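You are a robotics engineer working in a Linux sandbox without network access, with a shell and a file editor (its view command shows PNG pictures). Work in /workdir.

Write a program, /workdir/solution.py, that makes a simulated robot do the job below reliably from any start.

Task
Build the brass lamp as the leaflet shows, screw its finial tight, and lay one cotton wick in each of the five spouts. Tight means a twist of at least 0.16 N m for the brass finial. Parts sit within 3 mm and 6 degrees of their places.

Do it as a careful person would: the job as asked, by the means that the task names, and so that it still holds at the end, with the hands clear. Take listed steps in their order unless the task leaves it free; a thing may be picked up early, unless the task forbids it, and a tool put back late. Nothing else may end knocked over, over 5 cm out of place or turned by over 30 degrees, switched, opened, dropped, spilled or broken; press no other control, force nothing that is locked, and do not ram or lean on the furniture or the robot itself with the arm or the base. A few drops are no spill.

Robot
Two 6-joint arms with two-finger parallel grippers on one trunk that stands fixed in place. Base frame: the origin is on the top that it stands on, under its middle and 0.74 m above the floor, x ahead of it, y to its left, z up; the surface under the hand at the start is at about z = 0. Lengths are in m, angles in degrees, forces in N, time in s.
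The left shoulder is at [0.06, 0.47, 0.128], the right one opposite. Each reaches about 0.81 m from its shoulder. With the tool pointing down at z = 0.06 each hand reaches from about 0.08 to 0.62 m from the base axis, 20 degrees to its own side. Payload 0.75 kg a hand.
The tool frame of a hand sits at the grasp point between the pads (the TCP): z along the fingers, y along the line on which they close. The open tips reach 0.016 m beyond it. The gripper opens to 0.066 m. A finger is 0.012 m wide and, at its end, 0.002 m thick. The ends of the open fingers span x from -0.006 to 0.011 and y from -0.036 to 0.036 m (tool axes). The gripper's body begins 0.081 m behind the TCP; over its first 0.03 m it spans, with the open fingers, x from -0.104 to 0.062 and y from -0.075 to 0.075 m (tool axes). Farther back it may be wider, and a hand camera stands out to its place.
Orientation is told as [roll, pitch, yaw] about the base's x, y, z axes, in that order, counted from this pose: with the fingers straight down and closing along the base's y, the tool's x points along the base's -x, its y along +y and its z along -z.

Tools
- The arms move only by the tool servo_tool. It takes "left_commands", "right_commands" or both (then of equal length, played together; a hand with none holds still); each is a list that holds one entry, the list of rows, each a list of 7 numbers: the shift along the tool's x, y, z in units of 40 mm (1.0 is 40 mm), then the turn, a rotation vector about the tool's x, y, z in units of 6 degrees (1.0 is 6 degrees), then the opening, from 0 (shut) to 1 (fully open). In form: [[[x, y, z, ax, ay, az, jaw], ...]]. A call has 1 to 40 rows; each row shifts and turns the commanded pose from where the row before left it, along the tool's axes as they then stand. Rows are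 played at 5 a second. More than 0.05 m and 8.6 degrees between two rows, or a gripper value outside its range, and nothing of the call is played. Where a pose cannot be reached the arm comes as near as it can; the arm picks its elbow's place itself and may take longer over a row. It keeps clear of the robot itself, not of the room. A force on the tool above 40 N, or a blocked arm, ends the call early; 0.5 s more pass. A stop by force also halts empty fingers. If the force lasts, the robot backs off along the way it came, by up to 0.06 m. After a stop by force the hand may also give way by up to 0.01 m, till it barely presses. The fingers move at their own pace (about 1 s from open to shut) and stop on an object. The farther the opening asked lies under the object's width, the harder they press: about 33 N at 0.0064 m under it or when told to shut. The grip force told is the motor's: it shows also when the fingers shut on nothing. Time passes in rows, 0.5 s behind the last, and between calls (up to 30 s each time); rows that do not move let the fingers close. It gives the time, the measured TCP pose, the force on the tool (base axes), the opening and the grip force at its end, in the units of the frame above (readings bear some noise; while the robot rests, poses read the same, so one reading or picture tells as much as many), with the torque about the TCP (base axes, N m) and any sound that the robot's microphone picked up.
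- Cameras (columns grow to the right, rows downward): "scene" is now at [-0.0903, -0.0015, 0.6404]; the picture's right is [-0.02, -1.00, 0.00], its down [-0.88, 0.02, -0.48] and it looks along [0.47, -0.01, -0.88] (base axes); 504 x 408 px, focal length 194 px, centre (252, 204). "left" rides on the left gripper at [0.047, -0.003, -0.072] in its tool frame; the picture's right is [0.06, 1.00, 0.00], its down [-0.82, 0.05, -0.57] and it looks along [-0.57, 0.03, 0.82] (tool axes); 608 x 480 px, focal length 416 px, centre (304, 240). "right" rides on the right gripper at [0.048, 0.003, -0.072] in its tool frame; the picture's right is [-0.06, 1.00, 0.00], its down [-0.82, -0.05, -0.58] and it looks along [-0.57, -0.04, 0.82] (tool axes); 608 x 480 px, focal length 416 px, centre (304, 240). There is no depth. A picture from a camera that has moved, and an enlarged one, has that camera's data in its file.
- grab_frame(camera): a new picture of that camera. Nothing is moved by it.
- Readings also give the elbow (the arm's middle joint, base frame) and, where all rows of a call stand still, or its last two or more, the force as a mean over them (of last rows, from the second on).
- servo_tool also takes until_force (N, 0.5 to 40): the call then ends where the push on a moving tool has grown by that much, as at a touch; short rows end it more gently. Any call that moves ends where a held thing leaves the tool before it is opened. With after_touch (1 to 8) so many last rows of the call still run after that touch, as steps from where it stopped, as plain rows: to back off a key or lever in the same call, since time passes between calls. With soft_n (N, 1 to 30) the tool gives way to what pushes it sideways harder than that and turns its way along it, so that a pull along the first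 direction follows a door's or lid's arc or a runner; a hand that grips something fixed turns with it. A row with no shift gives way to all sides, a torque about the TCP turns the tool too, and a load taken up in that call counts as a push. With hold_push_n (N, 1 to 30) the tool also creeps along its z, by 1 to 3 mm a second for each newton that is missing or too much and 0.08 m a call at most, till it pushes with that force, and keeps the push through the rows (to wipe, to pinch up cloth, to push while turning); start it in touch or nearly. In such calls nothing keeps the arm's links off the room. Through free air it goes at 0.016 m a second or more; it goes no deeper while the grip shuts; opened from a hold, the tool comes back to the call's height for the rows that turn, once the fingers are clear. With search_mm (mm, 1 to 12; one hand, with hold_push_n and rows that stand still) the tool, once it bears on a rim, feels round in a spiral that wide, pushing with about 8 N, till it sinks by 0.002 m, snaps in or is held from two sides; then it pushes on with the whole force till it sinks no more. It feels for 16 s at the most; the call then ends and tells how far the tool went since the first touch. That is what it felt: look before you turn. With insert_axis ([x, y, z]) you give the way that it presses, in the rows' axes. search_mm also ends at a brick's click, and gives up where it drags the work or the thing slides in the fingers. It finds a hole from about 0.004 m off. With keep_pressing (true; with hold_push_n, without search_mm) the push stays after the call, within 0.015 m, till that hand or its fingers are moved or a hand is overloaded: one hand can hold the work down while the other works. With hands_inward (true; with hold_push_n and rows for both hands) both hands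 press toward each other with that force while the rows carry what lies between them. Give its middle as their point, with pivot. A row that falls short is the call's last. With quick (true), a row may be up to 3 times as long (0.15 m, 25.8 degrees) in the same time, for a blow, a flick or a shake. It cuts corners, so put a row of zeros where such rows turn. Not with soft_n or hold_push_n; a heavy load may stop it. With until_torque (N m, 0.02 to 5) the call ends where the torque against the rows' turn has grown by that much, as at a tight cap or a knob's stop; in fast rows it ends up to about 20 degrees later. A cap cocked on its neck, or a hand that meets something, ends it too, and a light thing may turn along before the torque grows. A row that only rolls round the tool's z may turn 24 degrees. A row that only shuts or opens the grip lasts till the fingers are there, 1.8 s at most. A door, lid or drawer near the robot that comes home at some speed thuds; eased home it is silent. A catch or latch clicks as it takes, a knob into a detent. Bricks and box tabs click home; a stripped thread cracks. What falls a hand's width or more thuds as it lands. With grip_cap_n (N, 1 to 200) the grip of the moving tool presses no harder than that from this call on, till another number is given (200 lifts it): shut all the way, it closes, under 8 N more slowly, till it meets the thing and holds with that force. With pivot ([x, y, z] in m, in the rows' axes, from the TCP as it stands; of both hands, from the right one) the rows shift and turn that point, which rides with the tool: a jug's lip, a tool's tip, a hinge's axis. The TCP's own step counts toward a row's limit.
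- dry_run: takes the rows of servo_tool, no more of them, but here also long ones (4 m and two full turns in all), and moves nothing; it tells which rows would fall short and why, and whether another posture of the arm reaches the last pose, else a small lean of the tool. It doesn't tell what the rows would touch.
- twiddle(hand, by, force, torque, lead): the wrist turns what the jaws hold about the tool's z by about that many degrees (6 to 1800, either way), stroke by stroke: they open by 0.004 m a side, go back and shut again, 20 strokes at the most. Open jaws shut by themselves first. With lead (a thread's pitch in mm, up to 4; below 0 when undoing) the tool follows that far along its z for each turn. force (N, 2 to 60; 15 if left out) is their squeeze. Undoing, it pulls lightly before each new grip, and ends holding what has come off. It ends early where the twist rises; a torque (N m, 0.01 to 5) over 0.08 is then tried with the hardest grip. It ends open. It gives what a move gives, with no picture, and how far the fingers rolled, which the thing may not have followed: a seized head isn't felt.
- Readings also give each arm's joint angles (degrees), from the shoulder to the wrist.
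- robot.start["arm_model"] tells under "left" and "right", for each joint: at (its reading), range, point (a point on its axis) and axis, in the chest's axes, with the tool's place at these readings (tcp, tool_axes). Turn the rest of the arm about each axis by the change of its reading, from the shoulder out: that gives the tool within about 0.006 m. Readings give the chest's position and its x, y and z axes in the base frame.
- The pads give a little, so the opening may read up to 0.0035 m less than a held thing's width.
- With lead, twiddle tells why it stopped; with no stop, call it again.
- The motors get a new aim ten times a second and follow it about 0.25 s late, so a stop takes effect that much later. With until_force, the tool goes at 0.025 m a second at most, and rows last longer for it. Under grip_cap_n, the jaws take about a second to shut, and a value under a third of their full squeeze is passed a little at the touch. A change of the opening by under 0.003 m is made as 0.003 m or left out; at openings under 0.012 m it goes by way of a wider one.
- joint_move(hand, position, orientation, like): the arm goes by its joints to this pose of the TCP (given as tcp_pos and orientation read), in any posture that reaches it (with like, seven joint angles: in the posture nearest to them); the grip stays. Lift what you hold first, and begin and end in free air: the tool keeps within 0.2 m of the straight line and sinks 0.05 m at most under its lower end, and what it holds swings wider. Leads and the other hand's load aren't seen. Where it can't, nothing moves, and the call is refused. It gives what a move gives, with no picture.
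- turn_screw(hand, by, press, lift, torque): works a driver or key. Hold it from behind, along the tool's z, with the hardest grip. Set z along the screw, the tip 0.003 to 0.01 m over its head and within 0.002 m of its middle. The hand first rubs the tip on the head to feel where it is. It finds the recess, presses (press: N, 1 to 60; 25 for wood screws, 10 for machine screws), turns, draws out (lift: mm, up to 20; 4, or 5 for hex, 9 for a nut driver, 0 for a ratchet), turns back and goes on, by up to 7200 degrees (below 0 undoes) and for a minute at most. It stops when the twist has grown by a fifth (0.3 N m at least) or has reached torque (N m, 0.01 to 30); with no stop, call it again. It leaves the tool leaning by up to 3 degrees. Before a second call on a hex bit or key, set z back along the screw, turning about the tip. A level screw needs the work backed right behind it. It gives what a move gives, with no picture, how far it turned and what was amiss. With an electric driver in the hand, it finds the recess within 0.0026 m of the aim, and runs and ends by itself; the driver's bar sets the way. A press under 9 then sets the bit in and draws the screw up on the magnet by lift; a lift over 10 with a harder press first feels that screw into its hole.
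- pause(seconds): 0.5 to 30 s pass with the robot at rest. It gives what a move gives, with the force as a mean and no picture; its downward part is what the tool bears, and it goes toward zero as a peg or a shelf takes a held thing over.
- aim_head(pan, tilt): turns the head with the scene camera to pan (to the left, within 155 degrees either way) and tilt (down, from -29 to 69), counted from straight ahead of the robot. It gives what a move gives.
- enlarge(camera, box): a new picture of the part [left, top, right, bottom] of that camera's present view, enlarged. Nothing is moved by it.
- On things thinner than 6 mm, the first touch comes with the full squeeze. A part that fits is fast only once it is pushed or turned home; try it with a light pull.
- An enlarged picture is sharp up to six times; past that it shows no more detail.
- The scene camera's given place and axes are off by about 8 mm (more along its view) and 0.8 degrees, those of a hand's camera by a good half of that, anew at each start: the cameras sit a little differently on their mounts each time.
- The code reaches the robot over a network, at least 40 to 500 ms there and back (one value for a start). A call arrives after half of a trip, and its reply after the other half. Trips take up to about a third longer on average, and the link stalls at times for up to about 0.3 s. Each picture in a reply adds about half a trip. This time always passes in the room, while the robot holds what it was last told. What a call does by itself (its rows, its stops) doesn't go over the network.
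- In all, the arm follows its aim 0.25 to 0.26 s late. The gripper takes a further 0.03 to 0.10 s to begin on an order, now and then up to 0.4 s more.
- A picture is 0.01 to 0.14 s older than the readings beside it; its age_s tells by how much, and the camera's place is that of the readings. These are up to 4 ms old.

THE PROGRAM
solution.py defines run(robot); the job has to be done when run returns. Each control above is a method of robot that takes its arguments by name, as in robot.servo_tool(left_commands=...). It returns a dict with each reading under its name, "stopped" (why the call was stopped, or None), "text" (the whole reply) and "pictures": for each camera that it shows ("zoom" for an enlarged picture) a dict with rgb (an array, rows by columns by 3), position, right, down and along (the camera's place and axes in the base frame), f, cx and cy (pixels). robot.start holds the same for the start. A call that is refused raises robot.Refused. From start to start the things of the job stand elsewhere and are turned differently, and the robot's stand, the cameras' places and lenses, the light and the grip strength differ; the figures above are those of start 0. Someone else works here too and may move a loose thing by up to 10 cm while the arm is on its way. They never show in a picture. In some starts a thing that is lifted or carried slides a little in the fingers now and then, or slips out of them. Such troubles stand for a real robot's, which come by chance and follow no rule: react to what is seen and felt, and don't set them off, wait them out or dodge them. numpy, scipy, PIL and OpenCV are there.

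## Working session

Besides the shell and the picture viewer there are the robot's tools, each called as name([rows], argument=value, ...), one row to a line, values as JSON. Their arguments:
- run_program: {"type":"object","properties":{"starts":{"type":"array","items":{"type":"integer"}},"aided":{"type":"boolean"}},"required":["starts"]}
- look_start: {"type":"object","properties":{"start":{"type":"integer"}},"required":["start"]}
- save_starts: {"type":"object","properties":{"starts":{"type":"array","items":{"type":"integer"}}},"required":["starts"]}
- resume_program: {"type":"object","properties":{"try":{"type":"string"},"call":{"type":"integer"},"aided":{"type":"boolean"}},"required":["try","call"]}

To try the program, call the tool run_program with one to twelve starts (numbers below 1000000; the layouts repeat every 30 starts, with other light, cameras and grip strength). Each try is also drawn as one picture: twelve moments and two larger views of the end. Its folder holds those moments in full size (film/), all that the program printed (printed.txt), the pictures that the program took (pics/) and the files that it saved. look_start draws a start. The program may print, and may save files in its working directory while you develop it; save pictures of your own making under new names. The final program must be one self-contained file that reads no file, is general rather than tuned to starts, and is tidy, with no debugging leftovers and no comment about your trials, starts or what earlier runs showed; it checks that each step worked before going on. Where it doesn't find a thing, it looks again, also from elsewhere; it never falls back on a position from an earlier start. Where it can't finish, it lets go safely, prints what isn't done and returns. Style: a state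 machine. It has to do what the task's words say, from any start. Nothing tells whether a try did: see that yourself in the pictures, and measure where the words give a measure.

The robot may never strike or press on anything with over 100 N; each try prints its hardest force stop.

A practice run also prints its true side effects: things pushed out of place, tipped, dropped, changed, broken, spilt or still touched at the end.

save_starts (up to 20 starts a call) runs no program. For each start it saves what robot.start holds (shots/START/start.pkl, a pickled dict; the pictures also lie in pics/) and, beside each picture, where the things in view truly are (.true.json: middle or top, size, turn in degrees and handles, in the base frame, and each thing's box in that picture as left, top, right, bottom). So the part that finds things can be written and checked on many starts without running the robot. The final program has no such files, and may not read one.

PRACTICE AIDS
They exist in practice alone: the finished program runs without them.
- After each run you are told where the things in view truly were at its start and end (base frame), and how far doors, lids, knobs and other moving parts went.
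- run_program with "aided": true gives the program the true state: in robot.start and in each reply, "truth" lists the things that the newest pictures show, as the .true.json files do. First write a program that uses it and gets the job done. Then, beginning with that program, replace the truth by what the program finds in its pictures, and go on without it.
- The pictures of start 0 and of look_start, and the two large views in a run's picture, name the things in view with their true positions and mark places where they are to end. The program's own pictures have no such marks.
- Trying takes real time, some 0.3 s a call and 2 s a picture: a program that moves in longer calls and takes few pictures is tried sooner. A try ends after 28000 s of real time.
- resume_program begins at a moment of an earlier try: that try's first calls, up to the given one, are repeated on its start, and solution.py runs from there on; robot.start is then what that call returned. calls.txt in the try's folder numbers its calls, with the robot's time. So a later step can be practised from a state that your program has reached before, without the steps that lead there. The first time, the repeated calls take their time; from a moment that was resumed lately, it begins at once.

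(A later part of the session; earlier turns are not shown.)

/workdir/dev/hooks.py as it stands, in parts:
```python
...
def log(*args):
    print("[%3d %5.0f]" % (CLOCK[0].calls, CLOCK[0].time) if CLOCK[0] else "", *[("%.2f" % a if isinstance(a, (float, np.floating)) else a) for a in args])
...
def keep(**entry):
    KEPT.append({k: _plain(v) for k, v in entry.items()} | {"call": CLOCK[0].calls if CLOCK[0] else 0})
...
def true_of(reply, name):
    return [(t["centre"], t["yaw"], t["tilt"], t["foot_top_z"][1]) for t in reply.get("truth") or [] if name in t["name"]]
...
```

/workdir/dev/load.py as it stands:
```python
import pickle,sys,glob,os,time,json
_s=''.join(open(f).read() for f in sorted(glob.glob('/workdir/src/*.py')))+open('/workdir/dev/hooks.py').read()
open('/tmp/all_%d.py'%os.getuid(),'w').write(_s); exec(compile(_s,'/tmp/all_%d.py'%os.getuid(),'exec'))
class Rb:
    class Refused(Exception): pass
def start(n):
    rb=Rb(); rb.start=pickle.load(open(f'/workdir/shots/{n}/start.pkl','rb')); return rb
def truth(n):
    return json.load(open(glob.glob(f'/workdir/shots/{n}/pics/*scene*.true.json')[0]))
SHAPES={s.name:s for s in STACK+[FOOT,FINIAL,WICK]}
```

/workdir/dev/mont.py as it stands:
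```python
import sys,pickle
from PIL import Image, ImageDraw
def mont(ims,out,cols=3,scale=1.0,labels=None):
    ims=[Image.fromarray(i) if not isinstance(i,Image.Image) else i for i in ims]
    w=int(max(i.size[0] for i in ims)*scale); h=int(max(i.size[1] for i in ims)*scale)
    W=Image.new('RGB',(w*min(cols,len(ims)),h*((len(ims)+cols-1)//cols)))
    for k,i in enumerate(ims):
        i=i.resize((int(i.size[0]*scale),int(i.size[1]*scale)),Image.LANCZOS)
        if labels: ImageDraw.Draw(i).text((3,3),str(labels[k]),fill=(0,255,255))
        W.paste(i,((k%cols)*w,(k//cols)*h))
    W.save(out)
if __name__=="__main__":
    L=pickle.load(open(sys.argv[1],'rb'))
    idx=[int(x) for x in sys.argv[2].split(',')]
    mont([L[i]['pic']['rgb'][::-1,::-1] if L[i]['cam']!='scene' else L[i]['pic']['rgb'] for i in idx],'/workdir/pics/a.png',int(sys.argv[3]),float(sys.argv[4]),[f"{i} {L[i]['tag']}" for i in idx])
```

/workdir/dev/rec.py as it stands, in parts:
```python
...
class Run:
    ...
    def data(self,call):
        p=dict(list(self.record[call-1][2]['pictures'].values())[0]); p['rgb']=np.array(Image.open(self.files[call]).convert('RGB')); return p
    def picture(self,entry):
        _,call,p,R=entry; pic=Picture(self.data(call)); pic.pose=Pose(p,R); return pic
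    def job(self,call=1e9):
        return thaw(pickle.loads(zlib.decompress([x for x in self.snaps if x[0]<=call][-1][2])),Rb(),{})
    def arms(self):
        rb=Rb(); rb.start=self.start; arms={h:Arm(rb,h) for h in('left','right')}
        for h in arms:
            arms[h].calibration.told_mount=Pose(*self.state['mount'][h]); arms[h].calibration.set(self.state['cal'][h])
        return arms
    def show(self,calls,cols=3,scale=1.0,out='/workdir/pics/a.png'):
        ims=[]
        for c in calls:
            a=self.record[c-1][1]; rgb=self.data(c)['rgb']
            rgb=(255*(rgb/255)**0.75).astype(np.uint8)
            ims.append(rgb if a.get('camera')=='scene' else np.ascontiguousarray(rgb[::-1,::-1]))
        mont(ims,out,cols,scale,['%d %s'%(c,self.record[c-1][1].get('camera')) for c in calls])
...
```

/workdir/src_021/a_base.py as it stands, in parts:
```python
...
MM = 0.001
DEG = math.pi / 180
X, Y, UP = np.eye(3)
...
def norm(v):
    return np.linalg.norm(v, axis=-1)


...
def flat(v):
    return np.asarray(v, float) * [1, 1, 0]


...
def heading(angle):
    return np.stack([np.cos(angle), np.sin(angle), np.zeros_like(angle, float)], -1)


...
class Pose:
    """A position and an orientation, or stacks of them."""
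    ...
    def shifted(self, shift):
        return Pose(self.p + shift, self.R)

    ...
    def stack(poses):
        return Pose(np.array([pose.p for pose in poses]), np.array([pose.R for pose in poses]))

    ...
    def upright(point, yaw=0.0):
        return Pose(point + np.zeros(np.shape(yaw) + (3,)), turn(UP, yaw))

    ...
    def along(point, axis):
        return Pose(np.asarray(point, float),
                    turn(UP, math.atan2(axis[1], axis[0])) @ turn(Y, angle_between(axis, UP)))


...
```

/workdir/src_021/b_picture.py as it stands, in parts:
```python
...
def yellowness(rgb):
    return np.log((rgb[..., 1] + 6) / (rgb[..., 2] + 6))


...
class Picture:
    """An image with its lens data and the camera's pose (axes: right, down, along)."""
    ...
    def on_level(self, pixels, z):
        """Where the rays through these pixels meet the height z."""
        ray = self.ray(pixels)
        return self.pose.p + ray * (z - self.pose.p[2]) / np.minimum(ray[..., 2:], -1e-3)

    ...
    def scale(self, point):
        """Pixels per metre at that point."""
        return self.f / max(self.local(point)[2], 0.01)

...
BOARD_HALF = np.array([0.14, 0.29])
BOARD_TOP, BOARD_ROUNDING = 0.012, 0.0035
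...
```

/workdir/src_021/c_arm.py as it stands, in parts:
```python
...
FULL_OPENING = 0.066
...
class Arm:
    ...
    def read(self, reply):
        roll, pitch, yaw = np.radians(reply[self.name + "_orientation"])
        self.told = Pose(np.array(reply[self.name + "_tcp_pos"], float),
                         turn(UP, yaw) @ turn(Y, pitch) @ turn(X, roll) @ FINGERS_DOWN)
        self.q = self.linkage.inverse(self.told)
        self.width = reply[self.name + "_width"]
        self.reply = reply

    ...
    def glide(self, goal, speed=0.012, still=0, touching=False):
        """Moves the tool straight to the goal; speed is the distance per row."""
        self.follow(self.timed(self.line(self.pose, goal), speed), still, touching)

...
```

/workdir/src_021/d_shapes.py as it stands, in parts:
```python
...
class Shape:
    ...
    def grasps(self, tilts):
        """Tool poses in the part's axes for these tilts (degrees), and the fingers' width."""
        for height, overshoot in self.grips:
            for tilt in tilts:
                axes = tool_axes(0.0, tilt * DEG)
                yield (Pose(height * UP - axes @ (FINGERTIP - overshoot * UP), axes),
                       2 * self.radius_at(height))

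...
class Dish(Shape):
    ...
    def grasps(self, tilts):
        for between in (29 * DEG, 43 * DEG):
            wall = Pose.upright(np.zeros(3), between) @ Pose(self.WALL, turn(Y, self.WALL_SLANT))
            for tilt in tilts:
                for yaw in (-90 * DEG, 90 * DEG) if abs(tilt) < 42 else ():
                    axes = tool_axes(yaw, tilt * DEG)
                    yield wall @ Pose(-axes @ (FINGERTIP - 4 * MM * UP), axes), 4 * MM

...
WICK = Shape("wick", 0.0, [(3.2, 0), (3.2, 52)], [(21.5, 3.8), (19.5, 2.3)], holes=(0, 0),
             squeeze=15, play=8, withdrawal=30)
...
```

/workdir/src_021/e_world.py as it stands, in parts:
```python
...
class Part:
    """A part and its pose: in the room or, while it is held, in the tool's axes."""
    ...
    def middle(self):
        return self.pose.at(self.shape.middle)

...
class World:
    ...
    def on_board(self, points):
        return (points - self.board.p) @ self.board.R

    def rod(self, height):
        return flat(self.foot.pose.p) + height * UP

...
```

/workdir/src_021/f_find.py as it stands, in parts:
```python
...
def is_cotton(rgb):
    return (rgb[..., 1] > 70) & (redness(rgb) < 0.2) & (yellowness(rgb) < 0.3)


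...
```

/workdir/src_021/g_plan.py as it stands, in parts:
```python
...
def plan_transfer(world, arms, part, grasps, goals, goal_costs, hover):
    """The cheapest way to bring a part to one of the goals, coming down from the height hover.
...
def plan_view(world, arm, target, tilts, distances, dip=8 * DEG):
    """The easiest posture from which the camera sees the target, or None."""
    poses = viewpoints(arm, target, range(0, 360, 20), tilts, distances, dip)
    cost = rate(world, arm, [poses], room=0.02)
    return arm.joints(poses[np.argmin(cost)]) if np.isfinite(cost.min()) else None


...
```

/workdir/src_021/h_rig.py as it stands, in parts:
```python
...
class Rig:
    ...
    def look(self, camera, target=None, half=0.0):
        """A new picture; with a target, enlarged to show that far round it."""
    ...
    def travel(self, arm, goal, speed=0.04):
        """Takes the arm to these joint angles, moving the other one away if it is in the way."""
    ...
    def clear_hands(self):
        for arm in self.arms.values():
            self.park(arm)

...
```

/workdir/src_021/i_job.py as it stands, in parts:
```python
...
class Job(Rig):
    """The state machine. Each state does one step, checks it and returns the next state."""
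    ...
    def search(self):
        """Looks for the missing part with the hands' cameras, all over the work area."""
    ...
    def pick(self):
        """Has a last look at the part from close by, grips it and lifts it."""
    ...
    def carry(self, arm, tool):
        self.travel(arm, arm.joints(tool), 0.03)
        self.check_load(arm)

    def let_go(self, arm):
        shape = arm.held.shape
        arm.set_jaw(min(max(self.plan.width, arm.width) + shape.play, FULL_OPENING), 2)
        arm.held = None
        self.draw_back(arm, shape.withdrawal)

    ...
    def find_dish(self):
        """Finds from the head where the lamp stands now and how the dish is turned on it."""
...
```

View /workdir/pics/b.png

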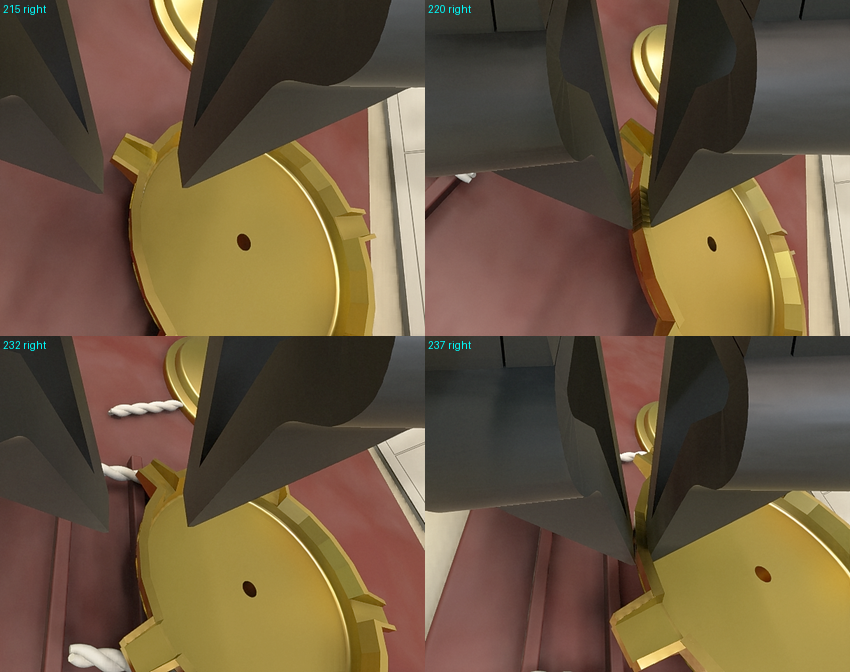

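View /workdir/pics/a.png

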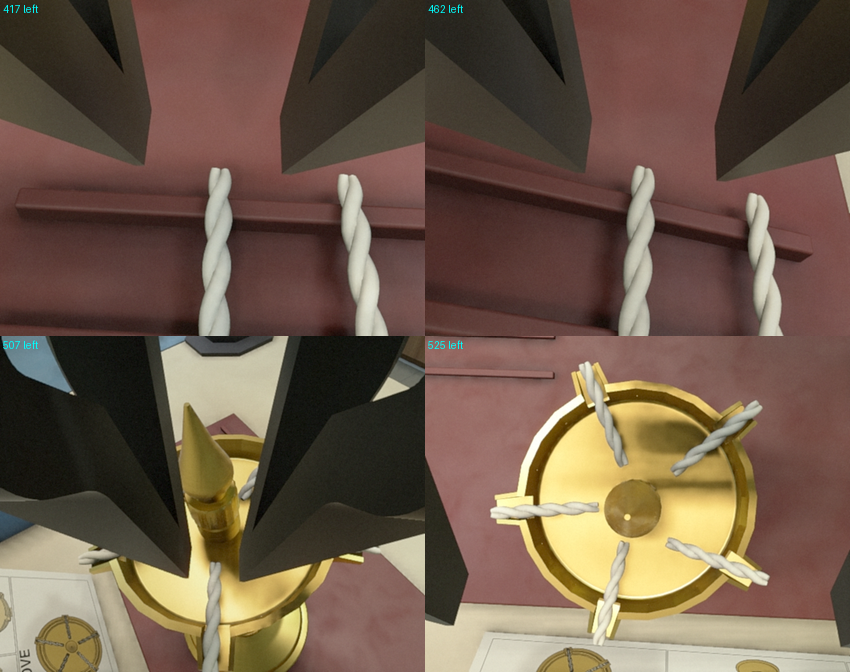

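```bash
cd /workdir; cat > dev/t71.py <<'E'
import re,glob,sys,numpy as np
rows=[]
for f in sorted(glob.glob('/workdir/runs/01[6-8]_*/printed.txt')+glob.glob('/workdir/runs/02[1-9]_*/printed.txt')):
    name=None
    for l in open(f):
        m=re.search(r'\] plan (.*?) (thread|set_down|start_finial|lay_wick) ',l)
        if m: name=m.group(1); k=0
        m=re.search(r'closed ([\d.]+) ([\d.]+) ([\d.]+)$',l)
        if m: w0=float(m.group(1))
        m=re.search(r'\[ *(\d+) +\d+\] in hand ([\d.]+) ([\d.]+) (\d+) \[(.*?)\] \[(.*?)\] ([\d.]+)',l)
        if m:
            t=np.array(m.group(5).split(),float); r=np.array(m.group(6).split(),float)
            rows.append((f.split('/')[3],int(m.group(1)),name,k,float(m.group(2)),float(m.group(3)),t,r,float(m.group(7))-w0)); k+=1
print(len(rows))
for r in rows:
    if max(r[4:6])<0.42 or abs(r[8])>0.9 or (r[3]>0 and (np.linalg.norm(r[6])>2.8 or np.linalg.norm(r[7])>4)) or np.linalg.norm(r[7])>8: print(*r[:6],r[6],r[7],'dw %.1f'%r[8])
E
python dev/t71.py
```

```text
1082
016_start0 81 large collar 0 0.31 0.31 [-0.47 -0.35  0.31] [ 0.1   0.63 -0.12] dw 0.0
016_start0 240 top sleeve 1 0.25 0.19 [-1.89  0.76  1.14] [-1.57  0.49 -0.44] dw 0.0
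016_start0 251 top sleeve 2 0.31 0.31 [-1.53  0.08  0.06] [-0.38  0.22 -0.1 ] dw -0.1
016_start1 215 stem bead 1 0.4 0.39 [-0.38 -0.43  0.11] [-0.42 -0.8  -0.1 ] dw 0.0
016_start13 48 bell piece 1 0.59 0.59 [ 3.13 -0.89  0.01] [ 0.7   3.05 -1.05] dw -0.3
016_start18 51 bell piece 1 0.64 0.63 [ 0.39  0.09 -0.04] [-0.87 -4.96  1.36] dw -0.6
016_start18 61 bell piece 2 0.73 0.74 [ 0.99 -0.1  -1.62] [-0.47  5.35  0.7 ] dw -0.6
016_start2 67 bell piece 2 0.66 0.67 [ 1.23  0.56 -0.02] [ 3.48  4.39 -5.79] dw -0.3
016_start22 83 large collar 1 0.73 0.73 [-2.14  1.76  4.29] [ 0.01 -1.13 -0.03] dw 0.0
016_start27 136 small collar 1 0.48 0.42 [-0.87  0.7   0.21] [-5.7  -3.12 -3.36] dw 0.0
016_start27 193 flared piece 2 0.88 0.88 [ 1.93 -0.12 -0.59] [ 0.43  5.54 -0.11] dw -0.2
016_start3 212 oil dish 1 0.74 0.85 [ 1.03  1.02 -2.6 ] [-1.77  1.32 -0.46] dw 0.0
016_start4 254 top sleeve 1 0.58 0.55 [ 2.1  -2.67 -1.97] [6.99 3.01 1.98] dw 0.0
016_start4 306 finial 2 0.31 0.24 [1.14 0.28 0.04] [ 0.23  1.42 -0.04] dw -0.6
017_start36 83 large collar 0 0.34 0.34 [-0.51  0.16  0.26] [ 0.09 -0.14 -0.14] dw 0.0
017_start36 170 stem bead 1 0.5 0.47 [-4.04 -1.85 -4.65] [  5.22 -18.87   2.91] dw 0.0
017_start36 315 finial 2 0.4 0.41 [0.   0.02 0.53] [ 0.6   1.63 -0.03] dw 0.0
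017_start38 243 top sleeve 1 0.39 0.4 [-0.65  0.36  1.76] [-0.41  1.11 -0.15] dw 0.0
017_start40 315 finial 3 0.38 0.36 [-0.62  0.06 -0.45] [ 1.32 -0.78 -0.01] dw 0.0
017_start40 320 finial 4 0.44 0.45 [-1.36  0.68  2.59] [0.21 0.98 0.01] dw -0.9
017_start40 332 finial 6 0.4 0.41 [ 0.23  0.49 -1.  ] [0.59 1.17 0.01] dw -0.9
017_start41 303 finial 1 0.67 0.67 [ 0.86 -0.27  2.28] [-0.58 -5.14  0.22] dw -0.2
017_start42 338 finial 2 0.39 0.39 [0.67 0.17 0.16] [ 0.21  6.28 -0.  ] dw 0.0
017_start45 48 bell piece 1 0.53 0.68 [ 0.42 -0.5  -0.54] [ 0.59  4.94 -0.9 ] dw -0.3
017_start45 106 vase piece 1 0.7 0.7 [-2.1  -0.29  1.87] [-0.09 -3.62  0.08] dw 0.0
017_start46 315 finial 2 0.36 0.34 [-0.46 -0.01  0.6 ] [-0.46  0.95  0.03] dw -0.4
017_start51 82 large collar 1 0.76 0.76 [ 1.87 -0.08  0.94] [ 0.13  4.58 -0.21] dw 0.0
017_start51 207 flared piece 2 0.72 0.72 [ 0.83 -0.85 -1.59] [ 0.82  4.7  -0.6 ] dw -0.3
018_start53 286 finial 1 0.69 0.7 [-0.78 -0.3  -0.3 ] [ 0.29 -5.   -0.12] dw 0.0
018_start54 89 large collar 0 0.77 0.76 [ 1.5   0.13 -0.8 ] [ 0.74  8.64 -0.88] dw 0.0
018_start54 228 stem bead 2 0.67 0.67 [ 0.89 -0.27 -0.29] [-2.72 -3.35 -1.48] dw 0.0
018_start54 234 stem bead 3 0.6 0.61 [-1.7   0.06 -1.53] [-0.08 -8.25 -0.14] dw -0.7
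018_start54 287 oil dish 2 0.73 0.77 [ 0.77 -0.92  2.63] [-1.58  1.34  0.56] dw 0.4
018_start54 307 top sleeve 1 0.31 0.18 [ 1.89 -1.71 -0.35] [3.95 1.06 0.71] dw 0.0
018_start55 234 oil dish 1 0.58 0.42 [ 0.08 -2.85  3.7 ] [ 2.53 -0.65  1.49] dw 0.0
018_start55 258 top sleeve 1 0.29 0.05 [-3.16  1.05  0.38] [ -3.85 -15.8   -1.2 ] dw 0.0
018_start56 267 finial 1 0.55 0.55 [ 2.    0.96 -2.12] [-0.43  4.36  0.56] dw -0.2
018_start58 255 top sleeve 1 0.47 0.39 [ 1.22 -1.15 -1.3 ] [3.66 1.75 1.32] dw 0.0
018_start59 48 bell piece 1 0.54 0.54 [-0.62  0.19  0.35] [ 0.06 -5.47 -0.04] dw 0.0
018_start61 183 stem bead 1 0.41 0.25 [ 0.23 -0.58 -0.12] [-0.53 -0.06 -0.14] dw 0.0
018_start61 383 finial 1 0.72 0.72 [-0.07 -0.29  3.5 ] [-0.15  1.52  0.  ] dw 0.0
018_start69 49 bell piece 1 0.64 0.67 [ 0.24  0.05 -0.15] [-0.19 -4.23  0.26] dw 0.0
018_start69 61 bell piece 2 0.61 0.64 [ 0.27 -0.04 -0.25] [ 0.47  6.5  -0.7 ] dw 0.0
018_start72 59 bell piece 2 0.71 0.71 [ 1.84 -2.86  0.19] [ 2.91  4.08 -4.12] dw -0.5
018_start72 226 oil dish 1 0.69 0.77 [ 2.2  -1.65  3.71] [2.29 3.96 0.93] dw -0.2
018_start73 48 bell piece 1 0.5 0.65 [ 0.09 -0.15 -0.51] [ 0.1   4.04 -0.17] dw 0.0
018_start82 115 large collar 0 0.36 0.36 [-1.72  0.3   3.23] [ 0.28  2.3  -0.34] dw 0.0
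018_start82 117 large collar 1 0.74 0.74 [-0.7   0.43  3.03] [ 0.12  4.94 -0.15] dw 0.0
021_start60 245 top sleeve 1 0.36 0.35 [ 0.22 -1.43 -0.05] [ 0.8  -0.05  0.15] dw 0.0
021_start60 256 top sleeve 2 0.47 0.34 [ 1.09  0.17 -0.43] [-4.05 -1.22 -0.71] dw 0.0
021_start60 259 top sleeve 3 0.38 0.29 [-0.11 -0.32  0.31] [-1.61 -1.79 -0.21] dw 0.0
021_start62 216 oil dish 1 0.73 0.82 [-1.46 -1.22  3.98] [ 1.14 -0.81  0.28] dw 0.0
021_start64 159 stem bead 1 0.62 0.54 [-0.77 -0.54 -0.47] [ 4.21 -3.53  2.02] dw 0.0
021_start64 249 top sleeve 1 0.36 0.41 [ 1.51 -0.77  2.56] [1.77 7.19 0.79] dw 0.0
021_start65 198 flared piece 1 0.77 0.77 [ 1.89 -0.05 -0.61] [-0.49 -0.33  0.29] dw -1.5
021_start65 223 oil dish 1 0.26 0.27 [1.33 3.95 2.85] [-6.15  2.56  1.6 ] dw 0.1
021_start65 245 top sleeve 1 0.4 0.17 [0.21 0.62 0.03] [-4.19 -1.33 -2.34] dw 0.0
021_start66 77 large collar 0 0.39 0.39 [-0.9  -0.36  0.17] [ 0.02 -0.   -0.04] dw 0.0
021_start66 164 stem bead 1 0.55 0.51 [-3.98  2.11 -3.48] [ -4.23 -16.67  -2.53] dw 0.0
021_start66 173 stem bead 2 0.14 0.37 [ 12.97  -1.97 -19.14] [ 2.09 -7.77  1.53] dw 0.0
021_start67 46 bell piece 0 0.41 0.4 [-0.48  0.33 -0.47] [-0.29 -3.94  0.46] dw 0.0
021_start67 61 bell piece 2 0.49 0.52 [0.48 0.02 0.27] [-0.02 -7.51  0.18] dw 0.0
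021_start67 229 oil dish 1 0.46 0.88 [0.87 2.06 8.93] [-3.41 -3.27  0.88] dw -0.6
021_start68 239 top sleeve 1 0.45 0.45 [ 0.71 -0.77  1.83] [2.99 5.79 1.05] dw 0.0
021_start68 249 top sleeve 2 0.45 0.6 [-8.09  1.33  4.21] [ -0.72 -12.22  -0.62] dw 0.0
021_start71 276 finial 0 0.71 0.69 [ 1.86 -1.48  0.03] [-0.06  8.07  0.13] dw 0.0
021_start75 49 bell piece 1 0.79 0.81 [ 0.35 -0.03 -0.63] [ 0.27  5.37 -0.38] dw 0.0
021_start75 220 oil dish 0 0.22 0.31 [-0.54  0.27  3.06] [-0.46 -0.02 -1.96] dw 1.9
```

```bash
cd /workdir; sed -n '/^class Arm/,$p' src/c_arm.py; grep -n "FINGERTIP =\|FULL_OPENING =\|BOARD_TOP\b.*=\|RAIL" src/[abc]*.py | head
```

```text
class Arm:
    """One arm, driven joint by joint so that sag and friction can be allowed for.

    A joint rests anywhere in a band about its command. The band's two ends are predicted
    from the weight on the joint; the command itself is tracked from call to call.
    """
    SAG = np.array([0, 0.19, 0.12, 0.95, 0.42, 0]) * DEG
    DRAG = np.array([0, 0.09, 0, 0, 0, 0]) * DEG
    STICK = np.array([0.13, 0.53, 0.41, 0.08, 0.18, 0.14]) * DEG

    def __init__(self, robot, name):
        self.robot, self.name = robot, name
        start = robot.start
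        self.linkage = Linkage(start["arm_model"][name], np.array(start["chest position"]))
        self.side = np.sign(self.linkage.shoulder[1])
        self.held = None
        self.calibrated = self.parking = False
        self.bias = np.zeros(3)  # where this arm finds the rod, less where the head sees it
        self.shunned = []  # postures that have given trouble
        self.read(start)
        self.jaw = self.width
        self.lose_track()
        self.calibration = Calibration(
            self.linkage, self.told.inverse() @ Picture(start["pictures"][name]).told)

    def read(self, reply):
        roll, pitch, yaw = np.radians(reply[self.name + "_orientation"])
        self.told = Pose(np.array(reply[self.name + "_tcp_pos"], float),
                         turn(UP, yaw) @ turn(Y, pitch) @ turn(X, roll) @ FINGERS_DOWN)
        self.q = self.linkage.inverse(self.told)
        self.width = reply[self.name + "_width"]
        self.reply = reply

    @property
    def pose(self):
        return self.calibration.tool(self.q)

    @property
    def load_pose(self):
        return self.pose @ self.held.pose

    @property
    def load_height(self):
        """The height of the held part's foot, as it stands to the rod."""
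        return self.load_pose.p[2] - self.bias[2]

    def joints(self, pose):
        return self.calibration.joints(pose)

    def band(self, q):
        """Joint angle minus command for a joint that last moved up, and down."""
        torque = self.linkage.weight_torques(q, self.held.shape.mass if self.held else 0.0)
        friction = self.STICK + self.DRAG * np.abs(torque)
        return self.SAG * torque - friction, self.SAG * torque + friction

    def lose_track(self):
        """Guesses the command after a call that has changed it in its own way."""
        self.command, self.tracked = self.q - np.mean(self.band(self.q), 0), False

    def jump(self, q):
        """Goes there by joint_move, after which the command is known exactly."""
        self.command = q - np.mean(self.band(q), 0)
        goal = self.linkage.forward(self.command)
        R = goal.R @ FINGERS_DOWN
        angles = math.atan2(R[2, 1], R[2, 2]), -math.asin(R[2, 0]), math.atan2(R[1, 0], R[0, 0])
        self.read(self.robot.joint_move(
            hand=self.name, position=goal.p.tolist(), orientation=np.degrees(angles).tolist(),
            like=np.degrees(np.insert(q * self.linkage.signs, 2, 0)).tolist()))
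        self.tracked = True

    def regain_track(self):
        """Makes the command known again, drawing a nearly straight arm in a little for it."""
        if not self.tracked:
            tool = self.linkage.forward(self.q)
            inward = unit(flat(self.linkage.shoulder - tool.p)) * ramp(self.q[2], 30 * DEG, 20 * DEG)
            self.jump(self.linkage.inverse(tool.shifted(4 * MM * inward)))

    def commands_for(self, path):
        """Joint commands that lead the joints from where they are along this path."""
        low, high = self.band(path)
        lag, before, commands = self.q - self.command, self.q, []
        for q, up, down in zip(path, low, high):
            moving = ramp(np.abs(q - before), 0.01 * DEG, 0.04 * DEG)
            lag = lag + moving * (np.where(q > before, up, down) - lag)
            commands.append(q - lag)
            before = q
        return np.array(commands)

    def rows_for(self, commands, quick):
        """servo_tool rows for these commands."""
        commands = np.vstack([self.command, commands])
        while True:
            poses = self.linkage.forward(commands)
            steps = poses[:-1].inverse() @ poses[1:]
            spins = rotation_vector(steps.R)
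            long = np.nonzero((norm(steps.p) > 0.049) | (norm(spins) > (25 if quick else 8.5) * DEG))[0]
            if len(long) == 0:
                break
            commands = np.insert(commands, long + 1, (commands[long] + commands[long + 1]) / 2, 0)
        jaw = np.full((len(spins), 1), np.clip(self.jaw / FULL_OPENING, 0, 1))
        return np.hstack([steps.p / 0.04, spins / (6 * DEG), jaw])

    def learn(self, before, commands):
        """Corrects the tracked command by where the joints have stopped after these commands."""
        expected = before
        for command, low, high in zip(commands, *self.band(commands)):
            expected = np.clip(expected, command + low, command + high)
        self.command = self.command + 0.35 * np.clip(self.q - expected, -2 * DEG, 2 * DEG)

    def timed(self, waypoints, speed=0.04):
        """One set of joint angles per row along the waypoints, easing in and out."""
        corners = np.vstack([self.q, waypoints])
        shares = np.linspace(0, 1, 9)[1:, None, None]
        dense = corners[:-1] + shares * np.diff(corners, axis=0)
        dense = np.vstack([self.q, dense.swapaxes(0, 1).reshape(-1, 6)])
        poses = self.linkage.forward(dense)
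        steps = poses[1:].minus(poses[:-1])
        rows = np.maximum(norm(steps[:, :3]) / speed, norm(steps[:, 3:]) / (7 * DEG))
        rows = np.maximum(rows, np.abs(np.diff(dense, axis=0)).max(1) / (10 * DEG))
        done = np.concatenate([[0], np.cumsum(rows + 1e-9)])
        count = math.ceil(done[-1] + (1.2 if speed * done[-1] > 0.012 else 0))
        pace = np.minimum(np.minimum(np.arange(count) + 0.7, count - np.arange(count) - 0.55), 1.4)
        marks = np.cumsum(pace) / pace.sum() * done[-1]
        return np.column_stack([np.interp(marks, done, column) for column in dense.T])

    def send(self, rows, **options):
        reply = self.robot.servo_tool(**{self.name + "_commands": [np.asarray(rows).tolist()]}, **options)
        self.read(reply)
        if reply["stopped"] or "out of reach" in reply["text"]:
            self.lose_track()
            raise Setback(f"the {self.name} arm was stopped: {reply['stopped'] or 'out of reach'}")

    def follow(self, path, still=0, touching=False, **options):
        """Plays one set of joint angles per row, then some rows that stand still."""
        if not self.linkage.allows(path, 0).all() or np.abs(np.diff(path, axis=0)).max(initial=0) > 1:
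            raise Setback(f"the {self.name} arm can't follow that path")
        before, commands = self.q, self.commands_for(path)
        rows = self.rows_for(np.vstack([commands] + [commands[-1]] * still), options.get("quick"))
        for first in range(0, len(rows), 40):
            self.send(rows[first:first + 40], **options)
        self.command = commands[-1]
        keep(kind="move", arm=self.name, before=before, path=path, q=self.q, command=self.command, held=self.held and self.held.shape.name, still=still, learning=not touching, force=self.reply[self.name + "_contact_force"])  # dev
        if not touching:
            self.learn(before, commands)

    def line(self, start, goal):
        """Joint angles along a straight line of the tool."""
        twist = goal.minus(start)
        count = 1 + int(max(norm(twist[:3]) / 0.008, norm(twist[3:]) / (4 * DEG)))
        twists = np.outer(np.arange(1, count + 1) / count, twist)
        path = self.joints(start.nudged(twists))
        if not self.linkage.allows(path).all():
            raise Setback(f"the {self.name} arm can't go straight there")
        return path

    def glide(self, goal, speed=0.012, still=0, touching=False):
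        """Moves the tool straight to the goal; speed is the distance per row."""
        self.follow(self.timed(self.line(self.pose, goal), speed), still, touching)

    def settle(self, goal, tolerance, point=FINGERTIP, tries=8):
        """Glides there and corrects till a point of the tool is close enough; returns its miss."""
        for attempt in range(tries):
            self.glide(goal, speed=0.008, still=2)
            miss = self.pose.at(point) - goal.at(point)
            log("     settle", miss / MM)  # dev
            blocked = attempt > 0 and norm(miss) > 8 * MM
            if blocked or norm(miss / tolerance) < 1.12 ** attempt:
                break
        return norm(miss)

    def set_jaw(self, width, rows=1, **options):
        self.jaw = width
        self.send([[0.0] * 6 + [float(np.clip(width / FULL_OPENING, 0, 1))]] * rows, **options)

src/b_picture.py:200:BOARD_TOP, BOARD_ROUNDING = 0.012, 0.0035
src/b_picture.py:201:RAIL_TOP, RAIL_OFFSET, RAIL_HALF = 0.02, 0.017, np.array([0.003, 0.09, 0.02])
src/c_arm.py:3:FULL_OPENING = 0.066
src/c_arm.py:4:FINGERTIP = np.array([3.1, 0, 16]) * MM
```

```bash
cd /workdir; cat dev/hooks.py dev/build.py; grep -n "STATE find_dish" runs/021_start7[01]/printed.txt runs/021_start6[08]/printed.txt
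```

```text
import pickle, time, traceback, types, zlib, base64
KEPT, CLOCK, SNAPS = [], [None], []
np.set_printoptions(precision=2, suppress=True, linewidth=220)
def log(*args):
    print("[%3d %5.0f]" % (CLOCK[0].calls, CLOCK[0].time) if CLOCK[0] else "", *[("%.2f" % a if isinstance(a, (float, np.floating)) else a) for a in args])
def _plain(v):
    if isinstance(v, Pose): return ("Pose", v.p, v.R)
    if isinstance(v, Picture): return ("Picture", v.call, v.pose.p, v.pose.R)
    return v
def keep(**entry):
    KEPT.append({k: _plain(v) for k, v in entry.items()} | {"call": CLOCK[0].calls if CLOCK[0] else 0})
def freeze(v, memo):
    if isinstance(v, Shape): return ("@shape", v.name)
    if isinstance(v, types.MethodType): return ("@method", v.__name__)
    if type(v).__name__ in ("Recorder", "Rb"): return ("@robot",)
    if globals().get(type(v).__name__) is type(v) and hasattr(v, "__dict__"):
        if id(v) in memo: return ("@ref", id(v))
        memo[id(v)] = v
        return ("@obj", id(v), type(v).__name__, {k: freeze(x, memo) for k, x in v.__dict__.items() if k != "rgb"})
    if isinstance(v, dict): return ("@dict", [(freeze(k, memo), freeze(x, memo)) for k, x in v.items() if not (isinstance(k, str) and k in ("pictures", "truth"))])
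    if isinstance(v, (list, tuple, set)): return ("@" + type(v).__name__, [freeze(x, memo) for x in v])
    return v
def thaw(v, robot, memo):
    if not isinstance(v, tuple): return v
    if v[0] == "@shape": return next(s for s in [FOOT, WICK, *SEATS] if s.name == v[1])
    if v[0] == "@method": return getattr(next(iter(memo.values())), v[1], None)
    if v[0] == "@robot": return robot
    if v[0] == "@ref": return memo[v[1]]
    if v[0] == "@obj":
        memo[v[1]] = o = object.__new__(globals()[v[2]])
        for k, x in v[3].items(): o.__dict__[k] = thaw(x, robot, memo)
        if v[2] == "World": o.__dict__.setdefault("stand", np.zeros(3))
        if v[2] == "Calibration": o.set(o.values)
        return o
    if v[0] == "@dict": return {thaw(k, robot, memo): thaw(x, robot, memo) for k, x in v[1]}
    return dict(list=list, tuple=tuple, set=set)[v[0][1:]](thaw(x, robot, memo) for x in v[1])
def snap(job, label):
    log("STATE", label)
    if CLOCK[0]: SNAPS.append((CLOCK[0].calls, label, zlib.compress(pickle.dumps(freeze(job, {})))))
_init = Picture.__init__
def _picture(self, data):
    _init(self, data); self.call = CLOCK[0].calls if CLOCK[0] else 0
Picture.__init__ = _picture
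def true_of(reply, name):
    return [(t["centre"], t["yaw"], t["tilt"], t["foot_top_z"][1]) for t in reply.get("truth") or [] if name in t["name"]]
RESUME = None
class Recorder:
    def __init__(self, robot):
        self.robot, self.start, self.Refused, self.calls, self.time, self.record = robot, robot.start, robot.Refused, 0, 0, []
        if RESUME: self.calls = RESUME[0]; self.record = [("replayed", {}, "replayed")] * RESUME[0]
    def __getattr__(self, name):
        def call(**args):
            self.calls += 1
            try: reply = getattr(self.robot, name)(**args)
            except self.Refused as e:
                self.record.append((name, args, "refused: " + str(e))); raise
            self.time = reply.get("time", self.time)
            slim = dict(reply); slim["pictures"] = {c: {k: v for k, v in p.items() if k != "rgb"} for c, p in reply.get("pictures", {}).items()}
            self.record.append((name, args, slim))
            if "heard" in reply.get("text", "") or reply.get("stopped"): log("   TEXT", name, [l for l in reply["text"].split("\n") if "heard" in l or "stopped" in l])
            return reply
        return call
def run(robot):
    CLOCK[0] = rec = Recorder(robot)
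    try:
        JOB[0] = thaw(pickle.loads(zlib.decompress(base64.b64decode(RESUME[2]))), rec, {}) if RESUME else Job(rec)
        main(JOB[0])
    except Exception:
        print(traceback.format_exc())
    finally:
        snap(JOB[0], "end")
        pickle.dump(dict(start=None if RESUME else robot.start, record=rec.record, kept=KEPT, snaps=SNAPS), open("rec.pkl", "wb"))
JOB = [None]
Job.TIME_LIMIT = 1600
def main(job):
    job.run(getattr(job, RESUME[1])) if RESUME else job.run(job.orient)
"""build.py [final] [extra.py ...] [RUN@CALL[@state]]"""
import glob,sys,pickle,base64
s=''.join(open(f).read() for f in sorted(glob.glob('/workdir/src/*.py')))
if 'final' in sys.argv:
    s=''.join(l for l in s.splitlines(True) if not l.rstrip().endswith('# dev'))
else:
    s+=open('/workdir/dev/hooks.py').read()
    for extra in sys.argv[1:]:
        if '@' in extra:
            tag,call,*state=extra.split('@'); d=glob.glob(f'/workdir/runs/{tag}*')[0]
            snaps=pickle.load(open(d+'/rec.pkl','rb'))['snaps']
            c,label,data=[x for x in snaps if x[0]==int(call)][-1]
            label=state[0] if state else label
            s+=f'\nRESUME = {(c,label,base64.b64encode(data).decode())!r}\n'; print('resume',d,c,label)
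        else: s+='\n'+open(extra).read()
compile(s,'solution.py','exec'); open('/workdir/solution.py','w').write(s); print(len(s.splitlines()),'lines')
runs/021_start70/printed.txt:320:[359   692] STATE find_dish
runs/021_start71/printed.txt:373:[428   791] STATE find_dish
runs/021_start60/printed.txt:362:[401   835] STATE find_dish
runs/021_start68/printed.txt:316:[355   741] STATE find_dish
```

```bash
cd /workdir; cat > dev/scatter.py <<'E'
def _scatter(self):
    world=self.world
    self.find_dish()
    r=world.rails; foot=flat(world.on_board(world.rod(0)))
    log("rails",r,"foot",foot,BOARD_HALF)
    at=lambda p: world.board.at(p)
    targets=[([-BOARD_HALF[0]-0.045,-0.1,0.012],30),                     # table
             ([-BOARD_HALF[0]-0.004,-0.02,0.024],-20),                   # across the board's edge
             (foot+0.094*heading(205*DEG)+0.024*UP,25),                  # against the foot
             (r+[0.037,-0.03,0.032],10),                                 # leaning on a rail
             (r+[0.05,-0.035,0.04],80)]                                  # across that one
    for p,yaw in targets:
        wicks=sorted((w for w in world.loose if w.shape is WICK and w.score==0),key=lambda w:-w.middle[1])
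        axis=world.board.R@heading(yaw*DEG); mid=at(np.array(p))
        goals=Pose.stack([Pose.along(mid-s*axis*WICK.height/2,s*axis)@Pose.upright(np.zeros(3),a*DEG) for s in (1,-1) for a in range(0,360,10)])
        self.plan=plan_transfer(world,self.arms.values(),wicks[0],list(WICK.grasps(range(45,96,5)))[:11],goals,0.0,0.07)
        if not self.plan: log("no plan",p); continue
        self.placing=None; self.pick(); arm=self.plan.arm
        tool=self.plan.goal@self.plan.grip
        self.carry(arm,tool.shifted(0.04*UP)); arm.glide(tool,still=1); self.let_go(arm)
        world.loose.append(Part(WICK,self.plan.goal,1.0))
    self.clear_hands()
    for y in (0,0.18,-0.18): self.look("scene", world.board.at([-0.03, y, BOARD_TOP]), 0.17)
    arm=self.arms["right"]
    for w in [w for w in world.loose if w.score==1]:
        for tilts,d in (((-25,-10),(0.26,0.32)),((-10,0,10,20),(0.13,0.15))):
            goal=plan_view(world,arm,w.middle,tilts,d)
            if goal is None: log("no view"); continue
            arm.jaw=FULL_OPENING if d[0]>0.2 else 0.022
            try: self.travel(arm,goal)
            except Setback as e: log(e); continue
            p=self.look("right") if d[0]>0.2 else self.look("right",w.middle,0.041)
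            keep(picture=p,kind="stray")
    self.clear_hands()
    return None
Job.scatter=_scatter
E
python dev/build.py dev/scatter.py 021_start71@428@scatter
```

```text
resume /workdir/runs/021_start71 428 scatter
2842 lines
```

resume_program(try="021_start71", call=428, aided=true)

```text
start 71: the program ran to its end; ended at 953 s after 78 calls; force stops 0; side effects: none; picture: runs/022_start71/film.png
truly, at the start (base frame, m): brass lamp foot middle [0.377, 0.028, 0.12], turned 90.0 degrees; brass bell piece middle [0.396, 0.295, 0.028], turned -54.0 degrees; brass large collar middle [0.224, 0.175, 0.018], turned -62.0 degrees; brass vase piece middle [0.467, 0.162, 0.035], turned 175.0 degrees; brass small collar middle [0.26, 0.273, 0.018], turned 153.0 degrees; brass stem bead middle [0.326, 0.27, 0.022], turned -145.0 degrees; brass flared piece middle [0.342, 0.144, 0.025], turned -153.0 degrees; brass top sleeve middle [0.281, -0.021, 0.021], turned -129.0 degrees; brass oil dish middle [0.412, -0.168, 0.025], turned 21.0 degrees; cotton wick middle [0.267, -0.077, 0.023], turned 0.0 degrees; cotton wick middle [0.267, -0.112, 0.023], turned 0.0 degrees; cotton wick middle [0.267, -0.147, 0.023], turned 0.0 degrees; cotton wick middle [0.267, -0.182, 0.023], turned 0.0 degrees; cotton wick middle [0.267, -0.217, 0.023], turned 0.0 degrees; brass finial middle [0.23, -0.018, 0.024], turned -73.0 degrees; red work board middle [0.352, 0.028, 0.01], turned -90.0 degrees
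truly, at the end (base frame, m): brass lamp foot middle [0.377, 0.028, 0.12], turned 90.0 degrees; brass bell piece middle [0.377, 0.028, 0.06], turned -109.0 degrees; brass large collar middle [0.377, 0.028, 0.081], turned -88.0 degrees; brass vase piece middle [0.377, 0.028, 0.109], turned 136.0 degrees; brass small collar middle [0.377, 0.028, 0.137], turned 96.0 degrees; brass stem bead middle [0.377, 0.028, 0.153], turned 145.0 degrees; brass flared piece middle [0.376, 0.029, 0.175], turned -166.0 degrees; brass oil dish middle [0.379, 0.033, 0.2], turned 68.0 degrees; cotton wick middle [0.305, -0.174, 0.02], turned 10.0 degrees; cotton wick middle [0.317, -0.181, 0.022], turned 76.0 degrees; brass finial middle [0.377, 0.028, 0.249], turned 105.0 degrees; orange t-shirt middle [0.63, -0.401, 0.036], its own corners (two of the hem, then the upper outer ends) [[0.709, -0.396, 0.005], [0.637, -0.405, 0.005], [0.581, -0.303, 0.005], [0.685, -0.478, 0.005]], the middle of its top edge [0.546, -0.378, 0.009], 20% lying open; laundry tub middle [0.633, -0.392, 0.035], turned -90.0 degrees; shallow tiffin tin middle [0.382, -0.672, 0.023], turned 90.0 degrees; shallow tiffin tin middle [0.237, -0.672, 0.023], turned 90.0 degrees
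[428     0] STATE _scatter
[431   798] foot again 0.85 63 [ 0.69 -2.03 -0.14]
[432   798] dish from the head [0.33 0.27 0.3  0.33 0.38 0.73 0.73 0.74 0.39 0.34 0.3  0.33] [-0.13  1.32  0.43] [-0.24  0.23 -0.85]
[432   798] rails [-0.08 -0.17  0.  ] foot [0.03 0.   0.  ] [0.14 0.29]
[434   807] close look [  0.9  -36.38   0.  ] 0.61
[434   807] close look [ 0.05 -1.18  0.  ] 0.42
[436   811]      settle [ 0.45 -1.8  -0.49]
[437   812]      settle [ 1.17 -0.01 -0.07]
[438   814] closed 6.10 6.40 21.30
[445   826] close look [  0.88 -36.19   0.  ] 0.46
[445   826] close look [-0.08 -0.99  0.  ] 0.27
[447   830]      settle [-0.08  0.2  -0.2 ]
[448   832] closed 6.10 6.40 21.20
[455   849] close look [ 0.14 -1.94  0.  ] 179.78
[457   853]      settle [ 0.6   0.91 -0.06]
[458   855] closed 6.10 6.40 20.00
[465   877] close look [ 0.18 -1.59  0.  ] 179.48
[467   881]      settle [-0.28  0.07 -0.38]
[468   883] closed 6.10 6.40 20.60
[475   894] close look [-0.1  -1.29  0.  ] 179.71
[477   898]      settle [-0.47 -0.04 -0.16]
[478   899] closed 6.10 6.40 21.00
[497   930] no view
Not done: 5 of the spouts have no wick in place.
[506   952] STATE end
```

```bash
cd /workdir; python dev/rec.py 022_start71; cat > dev/t72.py <<'E'
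exec(open('/workdir/dev/rec.py').read().split("if __name__")[0])
r=Run('022_start71')
calls=[c for c in r.files if c>=484]
r.show(calls,4,0.55)
for c in calls:
    print(c,r.record[c-1][1].get('camera'),true_of(r.record[c-1][2],'wick'))
E
python dev/t72.py
```

```text
[431, 432, 434, 445, 455, 465, 475, 485, 486, 487, 489, 491, 493, 495, 497, 499, 501, 503, 505]
485 scene [([0.168, -0.077, 0.003], 30.0, 60, 0.008), ([0.204, 0.006, 0.012], -20.0, 22, 0.025), ([0.291, -0.01, 0.015], -154.0, 0, 0.018), ([0.305, -0.174, 0.02], 10.0, 11, 0.028), ([0.317, -0.181, 0.022], 76.0, 22, 0.033)]
486 scene [([0.168, -0.077, 0.003], 30.0, 60, 0.008), ([0.204, 0.006, 0.012], -20.0, 22, 0.025), ([0.291, -0.01, 0.015], -154.0, 0, 0.018), ([0.305, -0.174, 0.02], 10.0, 11, 0.028), ([0.317, -0.181, 0.022], 76.0, 22, 0.033)]
487 scene [([0.168, -0.077, 0.003], 30.0, 60, 0.008), ([0.204, 0.006, 0.012], -20.0, 22, 0.025), ([0.291, -0.01, 0.015], -154.0, 0, 0.018), ([0.305, -0.174, 0.02], 10.0, 11, 0.028), ([0.317, -0.181, 0.022], 76.0, 22, 0.033)]
489 right [([0.168, -0.077, 0.003], 30.0, 60, 0.008), ([0.204, 0.006, 0.012], -20.0, 22, 0.025), ([0.291, -0.01, 0.015], -154.0, 0, 0.018), ([0.305, -0.174, 0.02], 10.0, 11, 0.028), ([0.317, -0.181, 0.022], 76.0, 22, 0.033)]
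491 right [([0.168, -0.077, 0.003], 30.0, 60, 0.008), ([0.204, 0.006, 0.012], -20.0, 22, 0.025), ([0.291, -0.01, 0.015], -154.0, 0, 0.018), ([0.305, -0.174, 0.02], 10.0, 11, 0.028)]
493 right [([0.168, -0.077, 0.003], 30.0, 60, 0.008), ([0.204, 0.006, 0.012], -20.0, 22, 0.025), ([0.291, -0.01, 0.015], -154.0, 0, 0.018)]
495 right [([0.168, -0.077, 0.003], 30.0, 60, 0.008), ([0.204, 0.006, 0.012], -20.0, 22, 0.025), ([0.291, -0.01, 0.015], -154.0, 0, 0.018)]
497 right [([0.168, -0.077, 0.003], 30.0, 60, 0.008), ([0.204, 0.006, 0.012], -20.0, 22, 0.025), ([0.291, -0.01, 0.015], -154.0, 0, 0.018)]
499 right [([0.168, -0.077, 0.003], 30.0, 60, 0.008), ([0.204, 0.006, 0.012], -20.0, 22, 0.025), ([0.291, -0.01, 0.015], -154.0, 0, 0.018), ([0.305, -0.174, 0.02], 10.0, 11, 0.028), ([0.317, -0.181, 0.022], 76.0, 22, 0.033)]
501 right [([0.168, -0.077, 0.003], 30.0, 60, 0.008), ([0.291, -0.01, 0.015], -154.0, 0, 0.018), ([0.305, -0.174, 0.02], 10.0, 11, 0.028), ([0.317, -0.181, 0.022], 76.0, 22, 0.033)]
503 right [([0.168, -0.077, 0.003], 30.0, 60, 0.008), ([0.291, -0.01, 0.015], -154.0, 0, 0.018), ([0.305, -0.174, 0.02], 10.0, 11, 0.028), ([0.317, -0.181, 0.022], 76.0, 22, 0.033)]
505 right [([0.168, -0.077, 0.003], 30.0, 60, 0.008), ([0.291, -0.01, 0.015], -154.0, 0, 0.018), ([0.305, -0.174, 0.02], 10.0, 11, 0.028), ([0.317, -0.181, 0.022], 76.0, 22, 0.033)]
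```

View /workdir/pics/a.png

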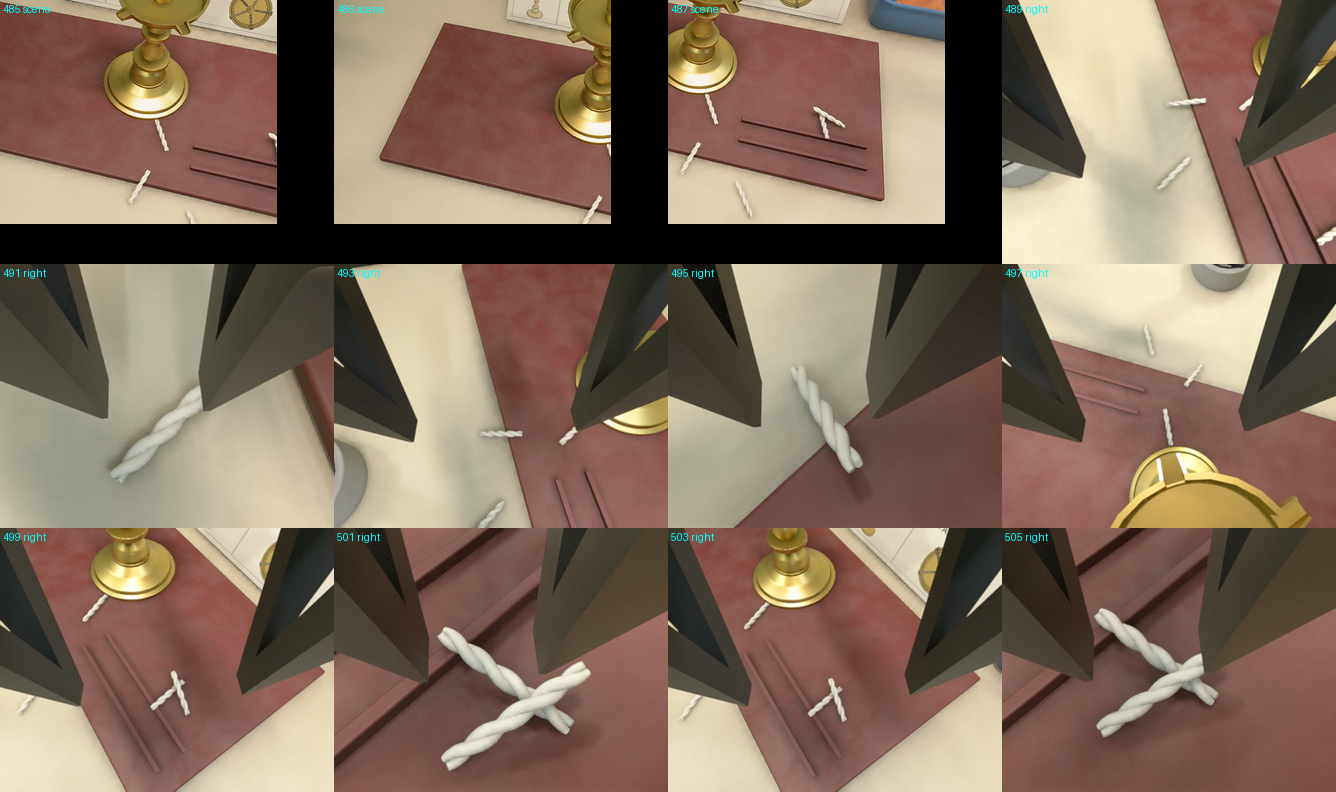

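```bash
cd /workdir; cat > dev/t73.py <<'E'
exec(open('/workdir/dev/rec.py').read().split("if __name__")[0])
r=Run('022_start71'); job=r.job(); world=job.world
pics={}
for c in (485,487):
    p=Picture(r.data(c)); p.pose=job.head; pics[c]=p
for k in r.kept:
    if k.get('kind')=='stray': pics[k['call']]=r.picture(k['picture'])
ims=[]
for c in (485,487,489,491,493,495,497,501):
    p=pics[c]; y=yellowness(p.rgb); s=p.scale(p.on_level(p.size/2,0.01)); n=int(0.012*s)|1
    ys=cv2.GaussianBlur(y,(0,0),max(0.7*MM*s,0.5))
    hat=cv2.morphologyEx(ys,cv2.MORPH_BLACKHAT,np.ones((n,n),np.uint8))
    print(c,s,n,np.percentile(y[is_cotton(p.rgb)],[1,5,25,50,75,95]))
    ims.append(np.uint8(np.clip(np.dstack([hat/0.12*is_cotton(p.rgb),hat/0.12*is_cotton(p.rgb),(hat>0.05)*is_cotton(p.rgb)]),0,1)*255))
mont(ims,'/workdir/pics/a.png',4,0.55)
E
python dev/t73.py
```

```text
485 1201.3567863612411 15 [0.05 0.14 0.22 0.23 0.23 0.27]
487 1187.4502846773191 15 [-0.19  0.11  0.2   0.22  0.23  0.26]
489 1502.372516789121 19 [0.08 0.16 0.19 0.21 0.23 0.25]
491 5806.9776945104295 69 [0.09 0.16 0.18 0.19 0.21 0.25]
493 1437.6990429451457 17 [0.07 0.12 0.2  0.22 0.24 0.26]
495 5289.721717441388 63 [0.09 0.13 0.18 0.19 0.21 0.22]
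497 1216.3491476297422 15 [0.07 0.15 0.19 0.2  0.21 0.23]
501 5030.398405375628 61 [0.07 0.08 0.09 0.1  0.12 0.14]
```

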